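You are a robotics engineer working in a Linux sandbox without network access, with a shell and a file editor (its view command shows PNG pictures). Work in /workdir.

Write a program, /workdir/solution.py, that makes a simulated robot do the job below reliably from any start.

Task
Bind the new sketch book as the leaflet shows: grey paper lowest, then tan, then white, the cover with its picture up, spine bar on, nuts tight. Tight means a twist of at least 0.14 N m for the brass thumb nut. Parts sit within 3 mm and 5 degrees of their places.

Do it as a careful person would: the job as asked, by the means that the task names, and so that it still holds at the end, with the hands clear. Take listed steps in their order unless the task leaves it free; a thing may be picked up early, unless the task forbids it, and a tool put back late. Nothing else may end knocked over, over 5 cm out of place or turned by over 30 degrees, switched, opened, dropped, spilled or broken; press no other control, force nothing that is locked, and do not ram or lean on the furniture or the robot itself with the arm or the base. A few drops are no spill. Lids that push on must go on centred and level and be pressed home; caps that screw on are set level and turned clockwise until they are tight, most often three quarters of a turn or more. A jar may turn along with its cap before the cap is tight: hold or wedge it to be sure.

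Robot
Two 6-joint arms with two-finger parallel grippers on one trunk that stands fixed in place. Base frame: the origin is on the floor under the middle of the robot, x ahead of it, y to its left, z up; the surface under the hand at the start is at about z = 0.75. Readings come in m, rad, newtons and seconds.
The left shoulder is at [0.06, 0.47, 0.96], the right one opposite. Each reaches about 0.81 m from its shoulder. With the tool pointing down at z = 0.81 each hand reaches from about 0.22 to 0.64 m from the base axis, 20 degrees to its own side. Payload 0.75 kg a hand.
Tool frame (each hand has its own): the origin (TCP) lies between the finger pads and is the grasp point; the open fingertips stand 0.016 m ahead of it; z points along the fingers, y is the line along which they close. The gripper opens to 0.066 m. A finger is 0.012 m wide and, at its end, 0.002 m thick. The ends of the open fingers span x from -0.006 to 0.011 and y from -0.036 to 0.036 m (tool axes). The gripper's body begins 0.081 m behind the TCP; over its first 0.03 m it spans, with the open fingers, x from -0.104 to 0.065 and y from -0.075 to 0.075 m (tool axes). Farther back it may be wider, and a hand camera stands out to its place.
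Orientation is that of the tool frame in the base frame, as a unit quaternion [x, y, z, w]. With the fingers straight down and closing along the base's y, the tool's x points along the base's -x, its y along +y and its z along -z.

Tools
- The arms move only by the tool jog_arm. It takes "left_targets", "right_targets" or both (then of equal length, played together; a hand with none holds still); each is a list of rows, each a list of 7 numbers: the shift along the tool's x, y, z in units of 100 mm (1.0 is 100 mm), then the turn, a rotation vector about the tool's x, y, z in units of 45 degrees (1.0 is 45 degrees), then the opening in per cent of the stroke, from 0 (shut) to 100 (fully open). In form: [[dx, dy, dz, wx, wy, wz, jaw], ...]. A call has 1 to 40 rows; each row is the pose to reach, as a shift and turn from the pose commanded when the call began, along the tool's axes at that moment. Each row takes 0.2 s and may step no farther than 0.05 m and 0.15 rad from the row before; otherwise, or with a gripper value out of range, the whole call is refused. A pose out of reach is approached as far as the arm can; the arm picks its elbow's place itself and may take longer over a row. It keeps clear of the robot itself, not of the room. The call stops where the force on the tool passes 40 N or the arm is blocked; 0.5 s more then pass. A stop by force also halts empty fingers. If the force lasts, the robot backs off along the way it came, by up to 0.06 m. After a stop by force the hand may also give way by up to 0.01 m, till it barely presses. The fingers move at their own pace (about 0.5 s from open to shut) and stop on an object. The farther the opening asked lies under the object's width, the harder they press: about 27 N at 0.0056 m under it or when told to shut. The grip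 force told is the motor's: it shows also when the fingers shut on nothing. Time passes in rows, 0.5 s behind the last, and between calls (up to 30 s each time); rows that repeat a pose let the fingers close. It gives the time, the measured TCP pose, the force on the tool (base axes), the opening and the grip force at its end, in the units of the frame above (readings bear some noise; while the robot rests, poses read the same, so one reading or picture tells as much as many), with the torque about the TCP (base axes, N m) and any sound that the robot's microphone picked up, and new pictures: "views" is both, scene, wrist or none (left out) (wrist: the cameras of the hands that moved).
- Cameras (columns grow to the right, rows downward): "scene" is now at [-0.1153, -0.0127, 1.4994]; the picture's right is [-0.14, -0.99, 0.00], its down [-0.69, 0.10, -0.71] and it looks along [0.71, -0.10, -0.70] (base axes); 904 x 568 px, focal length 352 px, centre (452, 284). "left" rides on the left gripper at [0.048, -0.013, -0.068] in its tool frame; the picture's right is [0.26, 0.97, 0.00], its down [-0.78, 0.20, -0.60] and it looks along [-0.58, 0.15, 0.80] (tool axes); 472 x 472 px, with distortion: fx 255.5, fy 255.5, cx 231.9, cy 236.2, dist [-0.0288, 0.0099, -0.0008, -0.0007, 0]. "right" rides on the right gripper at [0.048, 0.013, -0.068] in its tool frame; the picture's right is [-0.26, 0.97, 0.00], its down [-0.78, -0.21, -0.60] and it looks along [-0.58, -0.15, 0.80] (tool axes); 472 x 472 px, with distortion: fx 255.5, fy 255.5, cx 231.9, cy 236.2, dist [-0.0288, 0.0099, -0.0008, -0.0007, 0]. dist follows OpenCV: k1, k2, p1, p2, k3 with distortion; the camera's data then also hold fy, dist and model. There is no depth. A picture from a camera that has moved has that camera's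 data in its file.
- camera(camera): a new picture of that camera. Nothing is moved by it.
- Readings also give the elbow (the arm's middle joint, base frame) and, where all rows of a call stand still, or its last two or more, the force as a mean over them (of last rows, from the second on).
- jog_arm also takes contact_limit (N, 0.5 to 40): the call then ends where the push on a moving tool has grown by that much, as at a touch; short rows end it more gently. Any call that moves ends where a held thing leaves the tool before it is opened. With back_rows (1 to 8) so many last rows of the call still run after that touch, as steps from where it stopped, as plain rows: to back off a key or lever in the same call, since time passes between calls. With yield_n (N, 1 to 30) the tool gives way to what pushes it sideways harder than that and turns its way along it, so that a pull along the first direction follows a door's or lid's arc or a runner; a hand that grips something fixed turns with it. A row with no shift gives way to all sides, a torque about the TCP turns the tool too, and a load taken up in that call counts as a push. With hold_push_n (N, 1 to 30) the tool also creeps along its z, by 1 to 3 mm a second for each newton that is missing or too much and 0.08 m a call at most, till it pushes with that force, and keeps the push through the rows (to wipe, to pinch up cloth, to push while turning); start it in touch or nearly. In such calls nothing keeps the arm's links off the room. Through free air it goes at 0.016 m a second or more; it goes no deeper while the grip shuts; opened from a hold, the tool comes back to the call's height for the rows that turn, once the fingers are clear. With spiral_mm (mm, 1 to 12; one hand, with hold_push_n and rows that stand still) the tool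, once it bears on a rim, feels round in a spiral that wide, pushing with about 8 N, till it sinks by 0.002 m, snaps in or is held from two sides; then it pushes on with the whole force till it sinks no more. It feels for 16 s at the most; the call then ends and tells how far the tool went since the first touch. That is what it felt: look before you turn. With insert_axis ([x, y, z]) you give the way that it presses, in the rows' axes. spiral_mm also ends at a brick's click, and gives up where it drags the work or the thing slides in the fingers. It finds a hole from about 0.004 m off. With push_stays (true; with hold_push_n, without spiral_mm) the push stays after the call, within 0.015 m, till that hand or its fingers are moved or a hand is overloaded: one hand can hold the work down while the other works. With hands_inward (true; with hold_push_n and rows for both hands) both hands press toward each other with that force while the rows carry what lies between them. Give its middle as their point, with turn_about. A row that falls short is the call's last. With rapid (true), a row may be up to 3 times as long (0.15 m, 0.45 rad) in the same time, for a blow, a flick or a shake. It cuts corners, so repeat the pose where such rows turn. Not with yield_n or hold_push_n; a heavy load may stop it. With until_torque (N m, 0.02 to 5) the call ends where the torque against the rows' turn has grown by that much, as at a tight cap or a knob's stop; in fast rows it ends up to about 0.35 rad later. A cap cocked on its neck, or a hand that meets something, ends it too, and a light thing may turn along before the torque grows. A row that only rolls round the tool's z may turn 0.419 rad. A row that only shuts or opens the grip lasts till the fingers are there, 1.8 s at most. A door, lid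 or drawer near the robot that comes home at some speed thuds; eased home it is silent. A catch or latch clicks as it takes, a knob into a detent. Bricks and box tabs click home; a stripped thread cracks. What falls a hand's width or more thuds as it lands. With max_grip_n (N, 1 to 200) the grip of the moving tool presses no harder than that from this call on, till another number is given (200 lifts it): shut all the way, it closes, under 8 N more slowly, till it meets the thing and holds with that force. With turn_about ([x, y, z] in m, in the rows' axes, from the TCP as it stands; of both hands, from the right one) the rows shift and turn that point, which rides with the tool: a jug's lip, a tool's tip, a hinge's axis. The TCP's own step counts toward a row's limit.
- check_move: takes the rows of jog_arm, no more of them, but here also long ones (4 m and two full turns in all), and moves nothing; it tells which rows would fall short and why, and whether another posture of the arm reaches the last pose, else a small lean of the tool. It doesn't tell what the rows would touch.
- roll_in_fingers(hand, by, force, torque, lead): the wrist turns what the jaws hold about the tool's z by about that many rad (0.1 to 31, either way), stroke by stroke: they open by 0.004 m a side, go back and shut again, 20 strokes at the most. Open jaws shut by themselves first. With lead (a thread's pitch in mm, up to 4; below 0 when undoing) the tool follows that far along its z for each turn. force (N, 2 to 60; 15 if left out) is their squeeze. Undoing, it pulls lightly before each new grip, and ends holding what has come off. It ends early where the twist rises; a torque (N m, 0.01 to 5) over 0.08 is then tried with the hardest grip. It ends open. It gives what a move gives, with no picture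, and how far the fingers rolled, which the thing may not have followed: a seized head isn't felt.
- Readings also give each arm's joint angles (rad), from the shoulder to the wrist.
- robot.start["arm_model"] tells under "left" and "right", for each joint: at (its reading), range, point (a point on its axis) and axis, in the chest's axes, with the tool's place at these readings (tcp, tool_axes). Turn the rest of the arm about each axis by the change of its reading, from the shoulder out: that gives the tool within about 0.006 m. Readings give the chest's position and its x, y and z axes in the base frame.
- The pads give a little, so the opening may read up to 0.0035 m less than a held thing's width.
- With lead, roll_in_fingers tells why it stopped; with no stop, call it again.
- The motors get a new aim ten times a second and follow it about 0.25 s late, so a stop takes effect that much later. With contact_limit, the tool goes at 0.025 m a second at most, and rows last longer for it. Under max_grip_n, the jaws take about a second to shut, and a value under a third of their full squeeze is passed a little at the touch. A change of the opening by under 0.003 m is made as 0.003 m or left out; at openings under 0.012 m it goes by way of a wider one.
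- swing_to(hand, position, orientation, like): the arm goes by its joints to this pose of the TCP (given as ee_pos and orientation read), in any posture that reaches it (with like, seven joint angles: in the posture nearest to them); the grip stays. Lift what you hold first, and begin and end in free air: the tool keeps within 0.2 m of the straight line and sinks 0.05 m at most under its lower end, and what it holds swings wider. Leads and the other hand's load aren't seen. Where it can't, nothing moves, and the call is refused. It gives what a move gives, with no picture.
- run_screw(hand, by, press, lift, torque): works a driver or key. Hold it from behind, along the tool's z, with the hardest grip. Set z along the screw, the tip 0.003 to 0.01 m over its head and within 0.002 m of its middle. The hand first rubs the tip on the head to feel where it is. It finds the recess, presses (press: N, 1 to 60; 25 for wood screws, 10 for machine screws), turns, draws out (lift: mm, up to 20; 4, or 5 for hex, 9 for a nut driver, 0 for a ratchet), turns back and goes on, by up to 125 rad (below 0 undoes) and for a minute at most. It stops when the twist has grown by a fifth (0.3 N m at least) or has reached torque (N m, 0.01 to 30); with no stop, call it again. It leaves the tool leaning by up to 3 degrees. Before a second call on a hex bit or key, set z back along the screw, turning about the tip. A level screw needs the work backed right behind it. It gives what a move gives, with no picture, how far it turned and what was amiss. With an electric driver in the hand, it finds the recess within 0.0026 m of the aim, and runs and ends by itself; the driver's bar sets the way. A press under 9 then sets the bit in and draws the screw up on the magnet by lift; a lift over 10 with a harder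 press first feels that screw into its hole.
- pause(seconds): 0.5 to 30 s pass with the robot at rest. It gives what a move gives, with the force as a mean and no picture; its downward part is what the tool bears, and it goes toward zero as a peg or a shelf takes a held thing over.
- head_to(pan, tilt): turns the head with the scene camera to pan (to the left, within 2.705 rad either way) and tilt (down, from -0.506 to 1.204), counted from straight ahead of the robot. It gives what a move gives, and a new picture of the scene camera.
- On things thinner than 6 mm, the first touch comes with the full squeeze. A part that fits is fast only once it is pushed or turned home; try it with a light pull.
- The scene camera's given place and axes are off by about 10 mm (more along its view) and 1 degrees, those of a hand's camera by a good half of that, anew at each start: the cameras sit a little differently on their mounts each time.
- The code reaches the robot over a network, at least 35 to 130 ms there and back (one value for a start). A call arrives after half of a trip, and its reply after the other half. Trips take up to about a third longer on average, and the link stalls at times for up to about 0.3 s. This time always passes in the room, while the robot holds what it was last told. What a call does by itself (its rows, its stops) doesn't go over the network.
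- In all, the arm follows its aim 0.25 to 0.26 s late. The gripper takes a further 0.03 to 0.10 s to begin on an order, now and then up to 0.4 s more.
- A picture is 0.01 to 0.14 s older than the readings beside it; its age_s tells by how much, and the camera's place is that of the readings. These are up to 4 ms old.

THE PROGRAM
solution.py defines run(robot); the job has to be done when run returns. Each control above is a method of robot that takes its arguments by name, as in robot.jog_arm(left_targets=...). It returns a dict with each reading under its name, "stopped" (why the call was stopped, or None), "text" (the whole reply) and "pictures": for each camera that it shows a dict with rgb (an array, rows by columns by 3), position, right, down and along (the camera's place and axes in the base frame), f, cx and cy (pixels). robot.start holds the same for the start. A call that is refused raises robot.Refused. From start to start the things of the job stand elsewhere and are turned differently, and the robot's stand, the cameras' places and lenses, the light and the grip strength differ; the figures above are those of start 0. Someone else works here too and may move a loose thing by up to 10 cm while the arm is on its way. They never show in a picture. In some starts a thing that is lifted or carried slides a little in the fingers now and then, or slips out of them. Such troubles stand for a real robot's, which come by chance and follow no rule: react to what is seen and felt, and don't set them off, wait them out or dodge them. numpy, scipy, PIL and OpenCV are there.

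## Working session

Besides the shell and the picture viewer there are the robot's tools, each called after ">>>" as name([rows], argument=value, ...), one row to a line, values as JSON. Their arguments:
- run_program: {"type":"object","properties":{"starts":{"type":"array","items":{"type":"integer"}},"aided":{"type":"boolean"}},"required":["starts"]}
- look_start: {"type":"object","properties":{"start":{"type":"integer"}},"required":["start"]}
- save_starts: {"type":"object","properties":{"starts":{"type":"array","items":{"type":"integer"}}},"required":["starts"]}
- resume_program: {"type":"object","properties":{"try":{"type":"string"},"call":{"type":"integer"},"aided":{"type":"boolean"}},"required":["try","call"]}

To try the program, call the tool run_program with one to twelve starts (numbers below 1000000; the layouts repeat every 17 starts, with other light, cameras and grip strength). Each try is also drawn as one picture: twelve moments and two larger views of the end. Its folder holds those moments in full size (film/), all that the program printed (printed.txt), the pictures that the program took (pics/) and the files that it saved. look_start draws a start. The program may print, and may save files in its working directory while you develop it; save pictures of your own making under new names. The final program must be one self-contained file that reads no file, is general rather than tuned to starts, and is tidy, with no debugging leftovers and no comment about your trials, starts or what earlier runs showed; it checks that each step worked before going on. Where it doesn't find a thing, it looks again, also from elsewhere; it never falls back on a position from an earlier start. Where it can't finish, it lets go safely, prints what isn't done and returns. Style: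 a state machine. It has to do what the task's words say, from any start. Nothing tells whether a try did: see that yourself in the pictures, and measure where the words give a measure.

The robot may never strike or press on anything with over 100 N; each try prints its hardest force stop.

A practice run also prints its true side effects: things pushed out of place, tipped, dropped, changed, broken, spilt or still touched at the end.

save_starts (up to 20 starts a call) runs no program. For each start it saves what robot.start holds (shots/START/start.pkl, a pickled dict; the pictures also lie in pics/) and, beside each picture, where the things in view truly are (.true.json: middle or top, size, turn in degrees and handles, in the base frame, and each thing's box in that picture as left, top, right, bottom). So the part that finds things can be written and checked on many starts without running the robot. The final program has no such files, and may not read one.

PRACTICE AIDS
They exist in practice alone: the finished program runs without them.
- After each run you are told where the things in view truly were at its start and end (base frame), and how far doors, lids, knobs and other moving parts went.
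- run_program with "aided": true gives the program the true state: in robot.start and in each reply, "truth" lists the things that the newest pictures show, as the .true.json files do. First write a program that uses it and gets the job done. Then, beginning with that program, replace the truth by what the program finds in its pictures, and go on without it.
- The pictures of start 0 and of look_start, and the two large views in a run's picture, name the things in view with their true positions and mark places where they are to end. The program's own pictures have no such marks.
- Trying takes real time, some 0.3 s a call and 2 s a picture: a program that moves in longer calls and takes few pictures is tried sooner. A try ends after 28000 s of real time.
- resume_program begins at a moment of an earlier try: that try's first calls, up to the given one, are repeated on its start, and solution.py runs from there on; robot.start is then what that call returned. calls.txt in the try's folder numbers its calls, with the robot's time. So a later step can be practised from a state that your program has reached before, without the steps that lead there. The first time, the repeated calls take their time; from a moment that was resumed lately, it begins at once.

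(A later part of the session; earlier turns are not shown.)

View /workdir/v/a.png

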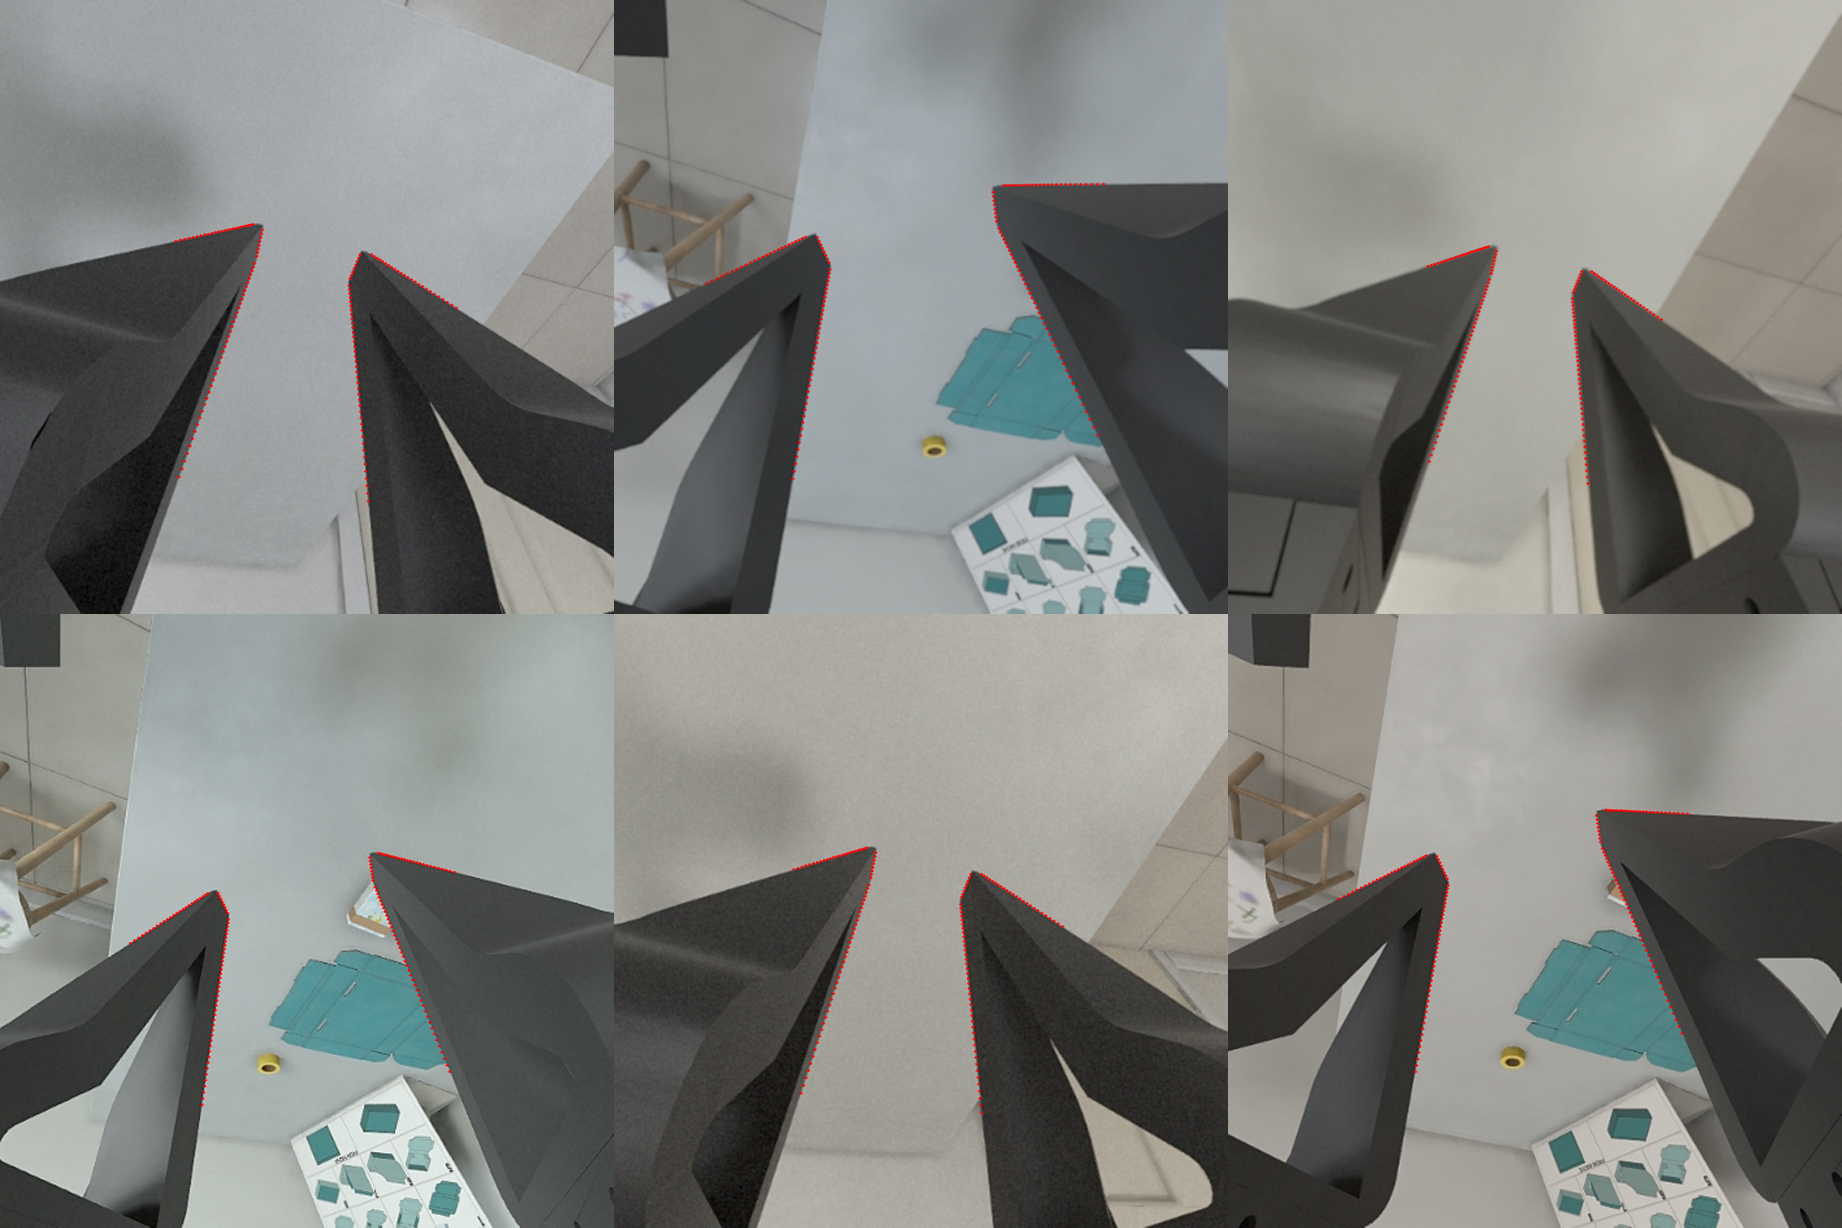

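```bash
cd /workdir; ls; ls dev runs v | head -120; cat dev/base.py dev/kin.py dev/arm.py
```

```text
dev
pics
runs
shots
solution.py
start0
v
dev:
arm.py
base.py
crop.py
e1.py
e2.py
e3.py
fing.pkl
fing.py
kin.py
mk.sh
mont.py
pk.py
vis0.py

runs:
002_start14
003_start0
004_start0
004_start3
005_start10
005_start11
005_start3

v:
a.png
b.png
c.png
import math, json, pickle
import numpy as np, cv2
from scipy.spatial.transform import Rotation as Rot

def rv(v): return Rot.from_rotvec(np.asarray(v,float)).as_matrix()
def logr(R): return Rot.from_matrix(R).as_rotvec()
def Rx(d): return rv([math.radians(d),0,0])
def Ry(d): return rv([0,math.radians(d),0])
def Rz(d): return rv([0,0,math.radians(d)])
DOWN=np.diag([-1.,1,-1])
np.set_printoptions(precision=4,suppress=True,linewidth=160)

class Bot:
    def __init__(s,robot):
        s.r=robot; s.last=robot.start; s.jaw={h:(100. if robot.start[h+'_grip_width']>0.06 else 0.) for h in('left','right')}
        s.log=[]
    def pose(s,h):
        return np.array(s.last[h+'_ee_pos']),Rot.from_quat(s.last[h+'_orientation']).as_matrix()
    def q(s,h): return np.array(s.last[h+'_joint angles'])
    def rows(s,h,p,R,jaw=None,step=0.04,turn=0.12,hold=0):
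        p0,R0=s.pose(h)
        d=R0.T@(np.asarray(p)-p0); w=logr(R0.T@R)
        n=max(1,int(math.ceil(max(np.linalg.norm(d)/step,np.linalg.norm(w)/turn))))
        if jaw is not None: s.jaw[h]=jaw
        return [list(d*k/n*10)+list(w*k/n/(math.pi/4))+[s.jaw[h]] for k in list(range(1,n+1))+[n]*hold]
    def jog(s,h,rows,**kw):
        s.last=s.r.jog_arm(**{h+'_targets':[[float(x) for x in r] for r in rows]},**kw)
        if s.last['stopped']: print('STOPPED',s.last['stopped'])
        return s.last
    def move(s,h,p,R,jaw=None,step=0.04,turn=0.12,hold=0,**kw):
        return s.jog(h,s.rows(h,p,R,jaw,step,turn,hold),**kw)
    def shift(s,h,d,w=(0,0,0),**kw):
        p,R=s.pose(h)
        return s.move(h,p+np.asarray(d),rv(w)@R,**kw)
    def err(s,h,p,R):
        a,B=s.pose(h); return (a-p)*1000,np.degrees(logr(B@R.T))
    def pic(s,c,name=None):
        r=s.r.camera(camera=c)
        s.last={**s.last,**r}
        P=r['pictures'][c]
        if name:
            pickle.dump({**{k:v for k,v in s.last.items() if k!='pictures'},'pic':P},open(name+'.pkl','wb'))
        return P
def truth(r,name):
    t=r['truth']
    if isinstance(t,dict): t=t.get('things',t)
    return [x for x in t if x['name']==name]

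SH={'left':np.array([0.06,0.47,0.96]),'right':np.array([0.06,-0.47,0.96])}
SG={'left':np.array([-1,1,1,-1,1,-1.]),'right':np.ones(6)}
UP=np.array([0.05955,0,0.3]); FORE=0.3; HAND=0.1998
def rz(a):
    c,s=math.cos(a),math.sin(a); return np.array([[c,-s,0],[s,c,0],[0,0,1.]])
def ry(a):
    c,s=math.cos(a),math.sin(a); return np.array([[c,0,s],[0,1.,0],[-s,0,c]])
def fk(h,q,full=False):
    R1=rz(q[0]); R2=R1@ry(q[1]); e=SH[h]+R2@UP
    R3=R2@ry(q[2]); w=e+R3[:,2]*FORE
    R4=R3@rz(q[3]); R5=R4@ry(q[4]); R6=R5@rz(q[5])
    p=w+R6[:,2]*HAND
    if full:
        ax=[R1[:,2],R1[:,1],R1[:,1],R3[:,2],R4[:,1],R6[:,2]]; pt=[SH[h],SH[h],e,w,w,w]
        J=np.array([np.r_[np.cross(a,p-o),a] for a,o in zip(ax,pt)]).T
        return p,R6,J
    return p,R6
def ik(h,p,R,near=None):
    w=p-R[:,2]*HAND-SH[h]
    q1=math.atan2(w[1],w[0]); r=math.hypot(w[0],w[1]); L=np.linalg.norm(UP); a0=math.atan2(UP[0],UP[2])
    c=(r*r+w[2]**2-L*L-FORE**2)/(2*L*FORE)
    if c>1: return None
    bend=math.acos(c)
    q2=math.atan2(r,w[2])-math.atan2(FORE*math.sin(bend),L+FORE*math.cos(bend))-a0
    q3=bend+a0
    M=(rz(q1)@ry(q2+q3)).T@R
    sols=[]
    for sg in(1,-1):
        q5=sg*math.acos(np.clip(M[2,2],-1,1))
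        q4=math.atan2(sg*M[1,2],sg*M[0,2]); q6=math.atan2(sg*M[2,1],-sg*M[2,0])
        sols.append(np.array([q1,q2,q3,q4,q5,q6]))
    if near is None: return min(sols,key=lambda s:abs(s[3]))
    return min(sols,key=lambda s:np.abs(s-near).sum())
def readq(r,h): return np.array(r[h+'_joint angles'])[[0,1,3,4,5,6]]*SG[h]
def qrows(h,qc,qs,jaw):
    p0,R0=fk(h,qc); out=[]
    for q in qs:
        p,R=fk(h,q); out.append([float(x) for x in list(R0.T@(p-p0)*10)+list(logr(R0.T@R)/(math.pi/4))+[jaw]])
    return out

def grav(q):
    e=0.306*math.sin(q[1]+0.196); f=math.sin(q[1]+q[2])
    return e,f
def band(h,q):
    e,f=grav(q)
    p,R=fk(h,q); rad=np.array([math.cos(q[0]),math.sin(q[0]),0])
    t=R[:,2]@rad
    g3=0.3*f+0.06*t
    g2=1.55*e+g3
    mid=np.array([0,-0.037*g2-0.003,-0.017*g3,0,0,0]); half=np.array([0.002,0.024*abs(g2)+0.005,0.003+0.012*abs(g3),0.003,0.004,0.002])
    return mid,half
class Arm:
    def __init__(s,bot,h):
        s.b=bot; s.h=h; s.qc=s.q.copy(); s.jaw=100. if bot.last[h+'_grip_width']>0.06 else 0.
        if 'arm_model' not in bot.last or bot.last['time_s']>0: s.qc=s.q+band(h,s.q)[0]
    @property
    def q(s): return readq(s.b.last,s.h)
    def pose(s): return fk(s.h,s.q)
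    def play(s,qs,jaw=None,**kw):
        if jaw is not None: s.jaw=float(jaw)
        path=[]; prev=s.qc
        for q in qs:
            a,A=fk(s.h,prev); c,C=fk(s.h,q)
            n=int(math.ceil(max(np.linalg.norm(a-c)/0.04,np.linalg.norm(logr(A.T@C))/0.12,np.abs(q-prev).max()/0.2,1e-9)))
            path+=[prev+(q-prev)*k/n for k in range(1,n+1)]; prev=q
        for i in range(0,len(path),40):
            part=path[i:i+40]; q0=s.q; qc0=s.qc
            r=s.b.r.jog_arm(**{s.h+'_targets':qrows(s.h,s.qc,part,s.jaw)},**kw); s.b.last=r
            s.qc=part[-1]
            s.b.log.append(dict(h=s.h,q0=q0,qc0=qc0,q=s.q,qc=s.qc,F=r[s.h+'_wrist_force'],M=r[s.h+'_torque'],stop=r['stopped'],n=len(part),t=r['time_s']))
            if r['stopped']:
                print('STOP',s.h,r['stopped']); s.qc=s.q+band(s.h,s.q)[0]; break
        return r
    def goq(s,qs,tol=0.002,**kw):
        out=[]; prev=s.q; off=s.qc-s.q
        for q in qs:
            mid,half=band(s.h,q); d=q-prev
            off=np.where(np.abs(d)>tol,mid+np.sign(d)*half,off)
            out.append(q+off); prev=q
        return s.play(out,**kw)
    def line(s,p,R,step=0.035,turn=0.11,**kw):
        p0,R0=s.pose(); w=logr(R0.T@R); p=np.asarray(p,float)
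        n=max(1,int(math.ceil(max(np.linalg.norm(p-p0)/step,np.linalg.norm(w)/turn))))
        qs=[];q=s.q
        for k in range(1,n+1):
            q=ik(s.h,p0+(p-p0)*k/n,R0@rv(w*k/n),q)
            if q is None: raise RuntimeError('out of reach %s'%p)
            qs.append(q)
        return s.goq(qs,**kw)
    def joints(s,p,R,**kw):
        return s.goq([ik(s.h,np.asarray(p,float),R,s.q)],**kw)
    def sync(s,p,R):
        p=np.asarray(p,float)
        s.b.last=s.b.r.swing_to(hand=s.h,position=list(map(float,p)),orientation=list(map(float,Rot.from_matrix(R).as_quat())))
        s.qc=ik(s.h,p,R,s.q)
    def grip(s,jaw,n=3,**kw):
        return s.play([s.qc]*n,jaw=jaw,**kw)
CAMP={'left':np.array([0.0476,-0.0127,-0.0679]),'right':np.array([0.0476,0.0127,-0.0682])}
def lookpose(h,target,dist,elev,azim,roll=0):
    """tool pose whose camera looks at target along azim, elev degrees below the horizon"""
    sg=1 if h=='left' else -1
    along=np.array([-0.5764,0.153*sg,0.8027]); right=np.array([0.2562*sg,0.9666,0]); C=np.c_[right,np.cross(along,right),along]
    a=Rz(azim)@np.array([math.cos(math.radians(elev)),0,-math.sin(math.radians(elev))])
    r=Rz(azim)@np.array([0,1.,0]); W=np.c_[r,np.cross(a,r),a]@Rz(roll)
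    R=W@C.T; U,_,V=np.linalg.svd(R); R=U@V
    return np.asarray(target)-dist*a-R@CAMP[h],R
```

```bash
cd /workdir; cat dev/vis0.py; cat dev/fing.py; cat dev/mont.py dev/pk.py dev/crop.py dev/mk.sh; cat solution.py | tail -80
```

```text
import sys; sys.path.insert(0,'/workdir/dev')
exec(open('/workdir/dev/base.py').read()+open('/workdir/dev/kin.py').read()+open('/workdir/dev/arm.py').read())
from mont import mont
from scipy.optimize import least_squares
def T(R=np.eye(3),p=(0,0,0)):
    M=np.eye(4);M[:3,:3]=R;M[:3,3]=p;return M
def ap(M,P): return np.asarray(P)@M[:3,:3].T+M[:3,3]
inv=np.linalg.inv
def ex(v): return T(rv(v[3:]),v[:3])
def lg(M): return np.r_[M[:3,3],logr(M[:3,:3])]
def ortho(R):
    U,_,V=np.linalg.svd(R); return U@V
class View:
    def __init__(s,P):
        s.rgb=P['rgb']; s.f=np.array([P['f'],P.get('fy',P['f'])]); s.c=np.array([P['cx'],P['cy']])-0.5*0; s.d=np.array(P.get('dist',np.zeros(5)),float)
        s.T=T(ortho(np.c_[P['right'],P['down'],P['along']]),P['position'])
        s.im=cv2.GaussianBlur(s.rgb.astype(np.float32),(0,0),0.7); s.h,s.w=s.rgb.shape[:2]
    def proj(s,X):
        X=np.asarray(X); z=np.maximum(X[...,2],1e-4); x=X[...,0]/z; y=X[...,1]/z; r=np.minimum(x*x+y*y,3); k1,k2,p1,p2,k3=s.d
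        g=1+r*(k1+r*(k2+r*k3))
        return np.stack([x*g+2*p1*x*y+p2*(r+2*x*x),y*g+p1*(r+2*y*y)+2*p2*x*y],-1)*s.f+s.c
    def ray(s,uv):
        uv=np.asarray(uv,float); n=(uv-s.c)/s.f
        for i in range(5):
            X=np.concatenate([n,np.ones(n.shape[:-1]+(1,))],-1); n=n+(uv-s.proj(X))/s.f
        return np.concatenate([n,np.ones(n.shape[:-1]+(1,))],-1)
    def at(s,uv):
        sh=uv.shape[:-1]; m=uv.reshape(sh[0],-1,2).astype(np.float32)
        return cv2.remap(s.im,m[...,0],m[...,1],cv2.INTER_LINEAR,borderMode=cv2.BORDER_REPLICATE).reshape(sh+(3,))
def loadv(f):
    d=pickle.load(open(f,'rb')); v=View(d['pic']); v.rec=d; return v
def measure(v,P,D,rng):
    """P,D in camera frame. returns uv, normal, offset of best edge, strength"""
    uv=v.proj(P); t=v.proj(P+D*1e-4)-uv; t/=np.linalg.norm(t,axis=1)[:,None]+1e-12; n=np.c_[-t[:,1],t[:,0]]
    o=np.arange(-rng-1,rng+1.01,0.5)
    prof=sum(v.at(uv[:,None]+o[None,:,None]*n[:,None]+k*t[:,None]) for k in(-2,-1,0,1,2))/5
    g=np.linalg.norm(prof[:,2:]-prof[:,:-2],axis=2); o=o[1:-1]
    pk=(g[:,1:-1]>=g[:,2:])&(g[:,1:-1]>g[:,:-2])
    sc=np.sqrt(g[:,1:-1])*pk*np.exp(-0.5*(o[1:-1]/(0.8*rng))**2)
    i=sc.argmax(1)+1; r=np.arange(len(i)); a,b,c=g[r,i-1],g[r,i],g[r,i+1]
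    off=o[i]+0.25*(a-c)/np.minimum(a-2*b+c,-1e-6)
    return uv,n,off,b*(sc.max(1)>0)
def segpts(segs,n=None,step=0.003):
    P=[];D=[];I=[];U=[]
    for k,(a,b) in enumerate(segs):
        a=np.array(a,float);b=np.array(b,float);L=np.linalg.norm(b-a); m=n[k] if n is not None else max(2,int(L/step))
        u=(np.arange(m)+1)/(m+1); P.append(a+u[:,None]*(b-a)); D.append(np.tile((b-a)/L,(m,1))); I.append(np.full(m,k))
    return np.vstack(P),np.vstack(D),np.concatenate(I)
def hidden(P,eye,boxes,eps=0.0008):
    out=np.zeros(len(P),bool); d=eye-P; L=np.linalg.norm(d,axis=1)[:,None]; d=d/L; d=np.where(np.abs(d)<1e-9,1e-9,d)
    for lo,hi in boxes:
        a=(np.array(lo)+eps/4-P)/d; b=(np.array(hi)-eps/4-P)/d
        t0=np.minimum(a,b).max(1); t1=np.maximum(a,b).min(1)
        out|=(t1>np.maximum(t0,0))
    return out
def draw(v,uvs,s=2,g=0.7):
    im=cv2.resize((255*(v.rgb[:,:,::-1]/255.)**g).astype(np.uint8),None,fx=s,fy=s,interpolation=cv2.INTER_CUBIC)
    for uv,col in uvs:
        for p in uv:
            if np.all(np.abs(p)<5000): cv2.circle(im,(int((p[0]+.5)*s*16-8),int((p[1]+.5)*s*16-8)),12,col,-1,cv2.LINE_AA,4)
    return im
def mount0(h):
    sg=1 if h=='left' else -1
    along=np.array([-0.5764,0.153*sg,0.8027]); right=np.array([0.2562*sg,0.9666,0])
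    return T(ortho(np.c_[right,np.cross(along,right),along]),[0.0476,-0.0127*sg,-0.068])
exec(open('/workdir/dev/vis0.py').read())
import glob
def fsegs(g,w):
    xa,xb,xb2,xc2,yc2,t,yb2,y0=g; S=[]
    for s in(-1,1):
        y=s*(w/2+y0)
        S+=[([xa,y,.016],[xb,y,.016]),([xb,y,.016],[xb2,y+s*yb2,-.035]),([xa,y+s*t,.016],[xc2,y+s*yc2,-.012])]
    return S
N=[8,40,25]*2
g=np.array([.0103,.0003,-.0099,.0158,.0135,.0011,.003,0])
sets=[]
for st in(3,10,11):
    sets.append(('left',[loadv(f'/workdir/runs/005_start{st}/l0{k}.pkl') for k in range(3)]))
    sets.append(('right',[loadv(f'/workdir/runs/005_start{st}/r{k}.pkl') for k in (23,24)]))
for h,vs in sets:
    for v in vs: v.w_=v.rec[h+'_grip_width']
for st in range(17):
    if st in(3,10,11): continue
    r=pickle.load(open(f'/workdir/shots/{st}/start.pkl','rb'))
    for h in('left','right'):
        v=View(r['pictures'][h]); v.w_=r[h+'_grip_width']; sets.append((h,[v]))
def coarse(h,v):
    gray=np.log(v.im.mean(2)+8)
    P,D,I=segpts(fsegs(g,v.w_),N); best=[]
    uv0=None
    G=np.array(np.meshgrid(*[np.arange(-.014,.0141,.001)]*3)).reshape(3,-1).T
    M=inv(mount0(h)); X=ap(M,P); Dc=D@M[:3,:3].T
    uv=v.proj(X); t=v.proj(X+Dc*1e-4)-uv; t/=np.linalg.norm(t,axis=1)[:,None]; n=np.c_[-t[:,1],t[:,0]]
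    sg=np.array([1,1,-1,-1,-1,1])[I][:,None]
    U=v.proj(X[None]+G[:,None]).astype(np.float32)
    gb=cv2.GaussianBlur(gray,(0,0),2)
    def at(U): return cv2.remap(gb,U[...,0].astype(np.float32),U[...,1].astype(np.float32),cv2.INTER_LINEAR,borderMode=cv2.BORDER_REPLICATE)
    d=at(U+3*n*sg)-at(U-3*n*sg)
    ins=(U>2).all(2)&(U<469).all(2)
    sc=(np.clip(d,-.8,.8)*ins).sum(1)/(ins.sum(1)+5)
    k=np.abs(sc).argmax()
    return np.r_[-G[k],0,0,0],sc[k]
E=[]
for h,vs in sets:
    e,sc=coarse(h,vs[0]); E.append(e)
E=np.array(E)
for it,rng in enumerate((12,8,6,4,3,2,2,2,2)):
    obs=[]
    for (h,vs),e in zip(sets,E):
        M=inv(mount0(h)@ex(e)); o=[]
        for v in vs:
            P,D,I=segpts(fsegs(g,v.w_),N); uv,n,off,st=measure(v,ap(M,P),D@M[:3,:3].T,rng)
            ok=(uv>4).all(1)&(uv<467).all(1)&(st>8)
            o.append((uv+n*off[:,None],n,ok))
        obs.append(o)
    def rs(g,k,e):
        h,vs=sets[k]; M=inv(mount0(h)@ex(e)); r=[]
        for v,(q,n,ok) in zip(vs,obs[k]):
            P,D,I=segpts(fsegs(g,v.w_),N); r.append((((v.proj(ap(M,P))-q)*n).sum(1))[ok])
        return np.concatenate(r)
    for inner in range(3):
        H=np.zeros((8+6*len(sets),)*2); b=np.zeros(len(H)); allr=[]
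        for k in range(len(sets)):
            r=rs(g,k,E[k]); J=np.array([(rs(g+d[:8],k,E[k]+d[8:])-r)/1e-6 for d in np.eye(14)*1e-6]).T
            w=1/(1+(r/(rng/5))**2)**2/ (.3*4)**2; idx=np.r_[0:8,8+6*k:14+6*k]; allr.append(r)
            H[np.ix_(idx,idx)]+=J.T@(J*w[:,None]); b[idx]-=J.T@(w*r)
            pr=1/np.array([.004]*3+[.008]*3)**2; H[idx[8:],idx[8:]]+=pr; b[idx[8:]]-=pr*E[k]
        dx=np.linalg.solve(H,b); g=g+dx[:8]; E=E+dx[8:].reshape(-1,6)
    print(it,g*1000,np.median(np.abs(np.concatenate(allr))))
for (h,vs),e,r in zip(sets,E,allr): print(h,len(vs),e[:3]*1000,np.degrees(e[3:]),len(r),np.median(np.abs(r)).round(2))
print(E.mean(0)*1000,E.std(0)*1000)
ims=[]
for (h,vs),e in list(zip(sets,E))[:6]:
    v=vs[-1];M=inv(mount0(h)@ex(e)); ims.append(draw(v,[(v.proj(ap(M,segpts(fsegs(g,v.w_),N)[0])),(0,0,255))],1.3))
mont(ims,'/workdir/v/a.png',3)
pickle.dump((g,E[:6]),open('/workdir/dev/fing.pkl','wb'))
import sys,cv2,numpy as np,os
def mont(files,out,cols=3,scale=1.0,crop=None):
    ims=[]
    for f in files:
        im=cv2.imread(f) if isinstance(f,str) else f
        if crop: im=im[crop[1]:crop[3],crop[0]:crop[2]]
        im=cv2.resize(im,None,fx=scale,fy=scale,interpolation=cv2.INTER_CUBIC)
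        if isinstance(f,str): cv2.putText(im,os.path.basename(f),(3,14),0,0.5,(255,0,255),1)
        ims.append(im)
    H=max(i.shape[0] for i in ims);W=max(i.shape[1] for i in ims)
    ims=[cv2.copyMakeBorder(i,0,H-i.shape[0],0,W-i.shape[1],0) for i in ims]
    while len(ims)%cols: ims.append(ims[0]*0)
    cv2.imwrite(out,np.vstack([np.hstack(ims[i:i+cols]) for i in range(0,len(ims),cols)]))
if __name__=='__main__':
    mont(sys.argv[4:],sys.argv[1],int(sys.argv[2]),float(sys.argv[3]))
import sys,pickle,cv2,os
sys.path.insert(0,'/workdir/dev')
from mont import mont
ims=[]
for f in sys.argv[4:]:
    im=pickle.load(open(f,'rb'))['pic']['rgb'][:,:,::-1].copy()
    cv2.putText(im,os.path.basename(f)[:-4],(3,14),0,0.5,(255,0,255),1); ims.append(im)
mont(ims,sys.argv[1],int(sys.argv[2]),float(sys.argv[3]))
import sys,pickle,cv2,os,numpy as np
def load(f):
    return pickle.load(open(f,'rb'))['pic']['rgb'][:,:,::-1].copy() if f.endswith('pkl') else cv2.imread(f)
def crop(f,x,y,r,s,g=1.0):
    im=cv2.copyMakeBorder(load(f),200,200,200,200,0)[y-r+200:y+r+200,x-r+200:x+r+200]
    im=(255*(im/255.)**g).astype(np.uint8)
    im=cv2.resize(im,None,fx=s,fy=s,interpolation=cv2.INTER_CUBIC)
    for v in range((x-r)//10*10+10,x+r,10):
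        u=int((v-(x-r)+.5)*s); cv2.line(im,(u,0),(u,6),(255,0,255),1)
        if v%20==0: cv2.putText(im,str(v),(u-10,18),0,0.35,(255,0,255),1)
    for v in range((y-r)//10*10+10,y+r,10):
        u=int((v-(y-r)+.5)*s); cv2.line(im,(0,u),(6,u),(255,0,255),1)
        if v%20==0: cv2.putText(im,str(v),(8,u+4),0,0.35,(255,0,255),1)
    return im
#!/bin/bash
cat "$@" > /workdir/solution.py
            s.b.log.append(dict(h=s.h,q0=q0,qc0=qc0,q=s.q,qc=s.qc,F=r[s.h+'_wrist_force'],M=r[s.h+'_torque'],stop=r['stopped'],n=len(part),t=r['time_s']))
            if r['stopped']:
                print('STOP',s.h,r['stopped']); s.qc=s.q+band(s.h,s.q)[0]; break
        return r
    def goq(s,qs,tol=0.002,**kw):
        out=[]; prev=s.q; off=s.qc-s.q
        for q in qs:
            mid,half=band(s.h,q); d=q-prev
            off=np.where(np.abs(d)>tol,mid+np.sign(d)*half,off)
            out.append(q+off); prev=q
        return s.play(out,**kw)
    def line(s,p,R,step=0.035,turn=0.11,**kw):
        p0,R0=s.pose(); w=logr(R0.T@R); p=np.asarray(p,float)
        n=max(1,int(math.ceil(max(np.linalg.norm(p-p0)/step,np.linalg.norm(w)/turn))))
        qs=[];q=s.q
        for k in range(1,n+1):
            q=ik(s.h,p0+(p-p0)*k/n,R0@rv(w*k/n),q)
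            if q is None: raise RuntimeError('out of reach %s'%p)
            qs.append(q)
        return s.goq(qs,**kw)
    def joints(s,p,R,**kw):
        return s.goq([ik(s.h,np.asarray(p,float),R,s.q)],**kw)
    def sync(s,p,R):
        p=np.asarray(p,float)
        s.b.last=s.b.r.swing_to(hand=s.h,position=list(map(float,p)),orientation=list(map(float,Rot.from_matrix(R).as_quat())))
        s.qc=ik(s.h,p,R,s.q)
    def grip(s,jaw,n=3,**kw):
        return s.play([s.qc]*n,jaw=jaw,**kw)
CAMP={'left':np.array([0.0476,-0.0127,-0.0679]),'right':np.array([0.0476,0.0127,-0.0682])}
def lookpose(h,target,dist,elev,azim,roll=0):
    """tool pose whose camera looks at target along azim, elev degrees below the horizon"""
    sg=1 if h=='left' else -1
    along=np.array([-0.5764,0.153*sg,0.8027]); right=np.array([0.2562*sg,0.9666,0]); C=np.c_[right,np.cross(along,right),along]
    a=Rz(azim)@np.array([math.cos(math.radians(elev)),0,-math.sin(math.radians(elev))])
    r=Rz(azim)@np.array([0,1.,0]); W=np.c_[r,np.cross(a,r),a]@Rz(roll)
    R=W@C.T; U,_,V=np.linalg.svd(R); R=U@V
    return np.asarray(target)-dist*a-R@CAMP[h],R

def run(robot):
    b=Bot(robot); L=Arm(b,'left'); R=Arm(b,'right')
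    c=np.array(truth(robot.start,'back cover with posts')[0]['centre']); c[2]=0
    k=[0]
    def shot(A,p,M,jaw=None):
        p=np.asarray(p,float)
        try:
            A.line(p,M,jaw=jaw); e=b.err(A.h,p,M); A.line(p,M)
        except RuntimeError as x:
            print(x); return
        print(k[0],A.h,e,b.err(A.h,p,M))
        b.pic(A.h,'%s%02d'%(A.h[0],k[0])); k[0]+=1
    L.sync([0.36,0.25,1.0],DOWN)
    for jaw in (100,70,40,15,0): shot(L,[0.36,0.62,0.90],DOWN,jaw)
    shot(L,c+[-0.06,0.1,1.0],DOWN,100)
    for yaw in (0,-40,-80,-120,30):
        shot(L,c+[-0.02,0.09,0.93],Rz(yaw)@DOWN)
    for yaw in (-90,-60,-30,0):
        shot(L,c+[0.0,0.11,0.885],Rz(yaw)@DOWN)
    shot(L,c+[-0.06,0.083,0.875],DOWN)
    shot(L,c+[-0.04,0.14,0.87],Rz(-90)@Ry(-20)@DOWN)
    shot(L,c+[0.0,0.14,0.86],Rz(-90)@Ry(-30)@DOWN)
    shot(L,c+[0.0,0.14,0.90],Rz(-90)@Ry(20)@DOWN)
    shot(L,c+[-0.08,0.05,0.90],Rz(-45)@Ry(-25)@DOWN)
    shot(L,c+[-0.08,-0.04,0.93],Rz(-60)@Ry(-25)@DOWN)
    shot(L,c+[-0.05,0.20,0.90],DOWN)
    shot(L,[0.36,0.45,1.0],DOWN)
    R.sync([0.33,-0.4,1.05],DOWN)
    for jaw in (100,70,40,15,0): shot(R,[0.36,-0.58,1.03],Rz(-50)@DOWN,jaw)
    shot(R,c+[-0.14,-0.27,1.03],DOWN,100)
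    shot(R,c+[-0.12,-0.25,1.0],Ry(-40)@DOWN)
    shot(R,c+[-0.14,-0.12,1.0],Ry(-20)@DOWN)
    shot(R,c+[-0.14,-0.12,0.92],Rz(40)@Ry(-20)@DOWN)
    shot(R,c+[-0.12,-0.10,0.88],Rz(-30)@Ry(-20)@DOWN)
    shot(R,c+[-0.10,-0.08,0.90],Rz(60)@Ry(-20)@DOWN)
    shot(R,c+[-0.14,-0.12,1.03],Ry(-20)@DOWN)
    shot(R,c+[-0.1,-0.45,1.03],Rz(60)@Ry(-10)@DOWN)
    shot(R,c+[-0.05,-0.47,0.9],Rz(70)@Ry(-10)@DOWN)
    shot(R,c+[-0.1,-0.47,1.05],DOWN)
    b.last=robot.head_to(pan=0.0,tilt=0.9)
    b.pic('scene','s')
    pickle.dump(b.log,open('log.pkl','wb'))
```

View /workdir/start0/pics/000_scene.png

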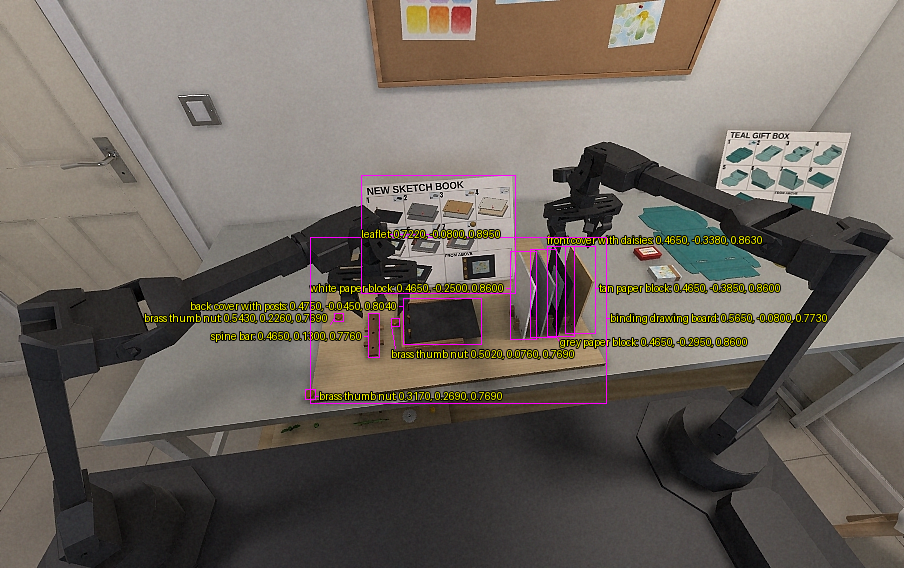

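```bash
cd /workdir; ls runs/005_start3 runs/003_start0; python3 dev/pk.py v/a.png 4 0.9 runs/005_start3/l{05,06,07,08,09,10,11,12,13,14,15,16}.pkl; python3 dev/pk.py v/b.png 4 0.9 runs/005_start3/r{28,29,30,31,32,33,34,35,36,37}.pkl runs/005_start3/l{17,18}.pkl; cat shots/3/pics/*scene.true.json | head -150
```

```text
runs/003_start0:
a.pkl
b.pkl
c.pkl
calls.txt
d.pkl
e.pkl
f.pkl
film
film.png
g.pkl
h.pkl
i.pkl
j.pkl
k.pkl
l.pkl
m.pkl
n.pkl
pics
printed.txt
s.pkl
solution.py

runs/005_start3:
calls.txt
film
film.png
l00.pkl
l01.pkl
l02.pkl
l03.pkl
l04.pkl
l05.pkl
l06.pkl
l07.pkl
l08.pkl
l09.pkl
l10.pkl
l11.pkl
l12.pkl
l13.pkl
l14.pkl
l15.pkl
l16.pkl
l17.pkl
l18.pkl
l19.pkl
l20.pkl
l21.pkl
l22.pkl
log.pkl
pics
printed.txt
r23.pkl
r24.pkl
r25.pkl
r26.pkl
r27.pkl
r28.pkl
r29.pkl
r30.pkl
r31.pkl
r32.pkl
r33.pkl
r34.pkl
r35.pkl
r36.pkl
r37.pkl
s.pkl
solution.py
{"time_s": 0.0, "things": [{"name": "back cover with posts", "centre": [0.475, 0.055, 0.804], "size": [0.19, 0.135, 0.036], "yaw": -90.0, "tilt": 0, "foot_top_z": [0.786, 0.822], "box": [442, 256, 526, 312]}, {"name": "grey paper block", "centre": [0.465, -0.195, 0.86], "size": [0.186, 0.131, 0.005], "yaw": 164.0, "tilt": 90, "foot_top_z": [0.767, 0.953], "box": [587, 236, 617, 330]}, {"name": "tan paper block", "centre": [0.465, -0.285, 0.86], "size": [0.186, 0.131, 0.005], "yaw": 144.0, "tilt": 90, "foot_top_z": [0.767, 0.953], "box": [626, 235, 667, 336]}, {"name": "white paper block", "centre": [0.465, -0.15, 0.86], "size": [0.186, 0.131, 0.005], "yaw": 151.0, "tilt": 90, "foot_top_z": [0.767, 0.953], "box": [568, 255, 593, 327]}, {"name": "front cover with daisies", "centre": [0.465, -0.238, 0.863], "size": [0.19, 0.135, 0.003], "yaw": 90.0, "tilt": 91, "foot_top_z": [0.767, 0.958], "box": [607, 230, 640, 333]},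 {"name": "spine bar", "centre": [0.465, 0.23, 0.776], "size": [0.024, 0.135, 0.008], "yaw": -90.0, "tilt": 0, "foot_top_z": [0.772, 0.78], "box": [403, 259, 426, 303]}, {"name": "brass thumb nut", "centre": [0.35, 0.334, 0.769], "size": [0.021, 0.021, 0.012], "yaw": -21.0, "tilt": 0, "foot_top_z": [0.762, 0.775], "box": [356, 308, 365, 317]}, {"name": "brass thumb nut", "centre": [0.342, 0.218, 0.769], "size": [0.021, 0.021, 0.012], "yaw": -161.0, "tilt": 0, "foot_top_z": [0.762, 0.775], "box": [403, 318, 412, 327]}, {"name": "brass thumb nut", "centre": [0.311, 0.311, 0.769], "size": [0.021, 0.021, 0.012], "yaw": -99.0, "tilt": 0, "foot_top_z": [0.762, 0.775], "box": [359, 323, 369, 332]}, {"name": "binding drawing board", "centre": [0.565, 0.02, 0.773], "size": [0.7, 0.52, 0.046], "yaw": -90.0, "tilt": 0, "foot_top_z": [0.75, 0.795], "box": [340, 194, 657, 381]}, {"name": "leaflet", "centre": [0.722, 0.02, 0.895], "size": [0.42, 0.193, 0.265], "yaw": -90.0, "tilt": 0, "foot_top_z": [0.762, 1.028], "box": [429, 122, 610, 258]}]}
```

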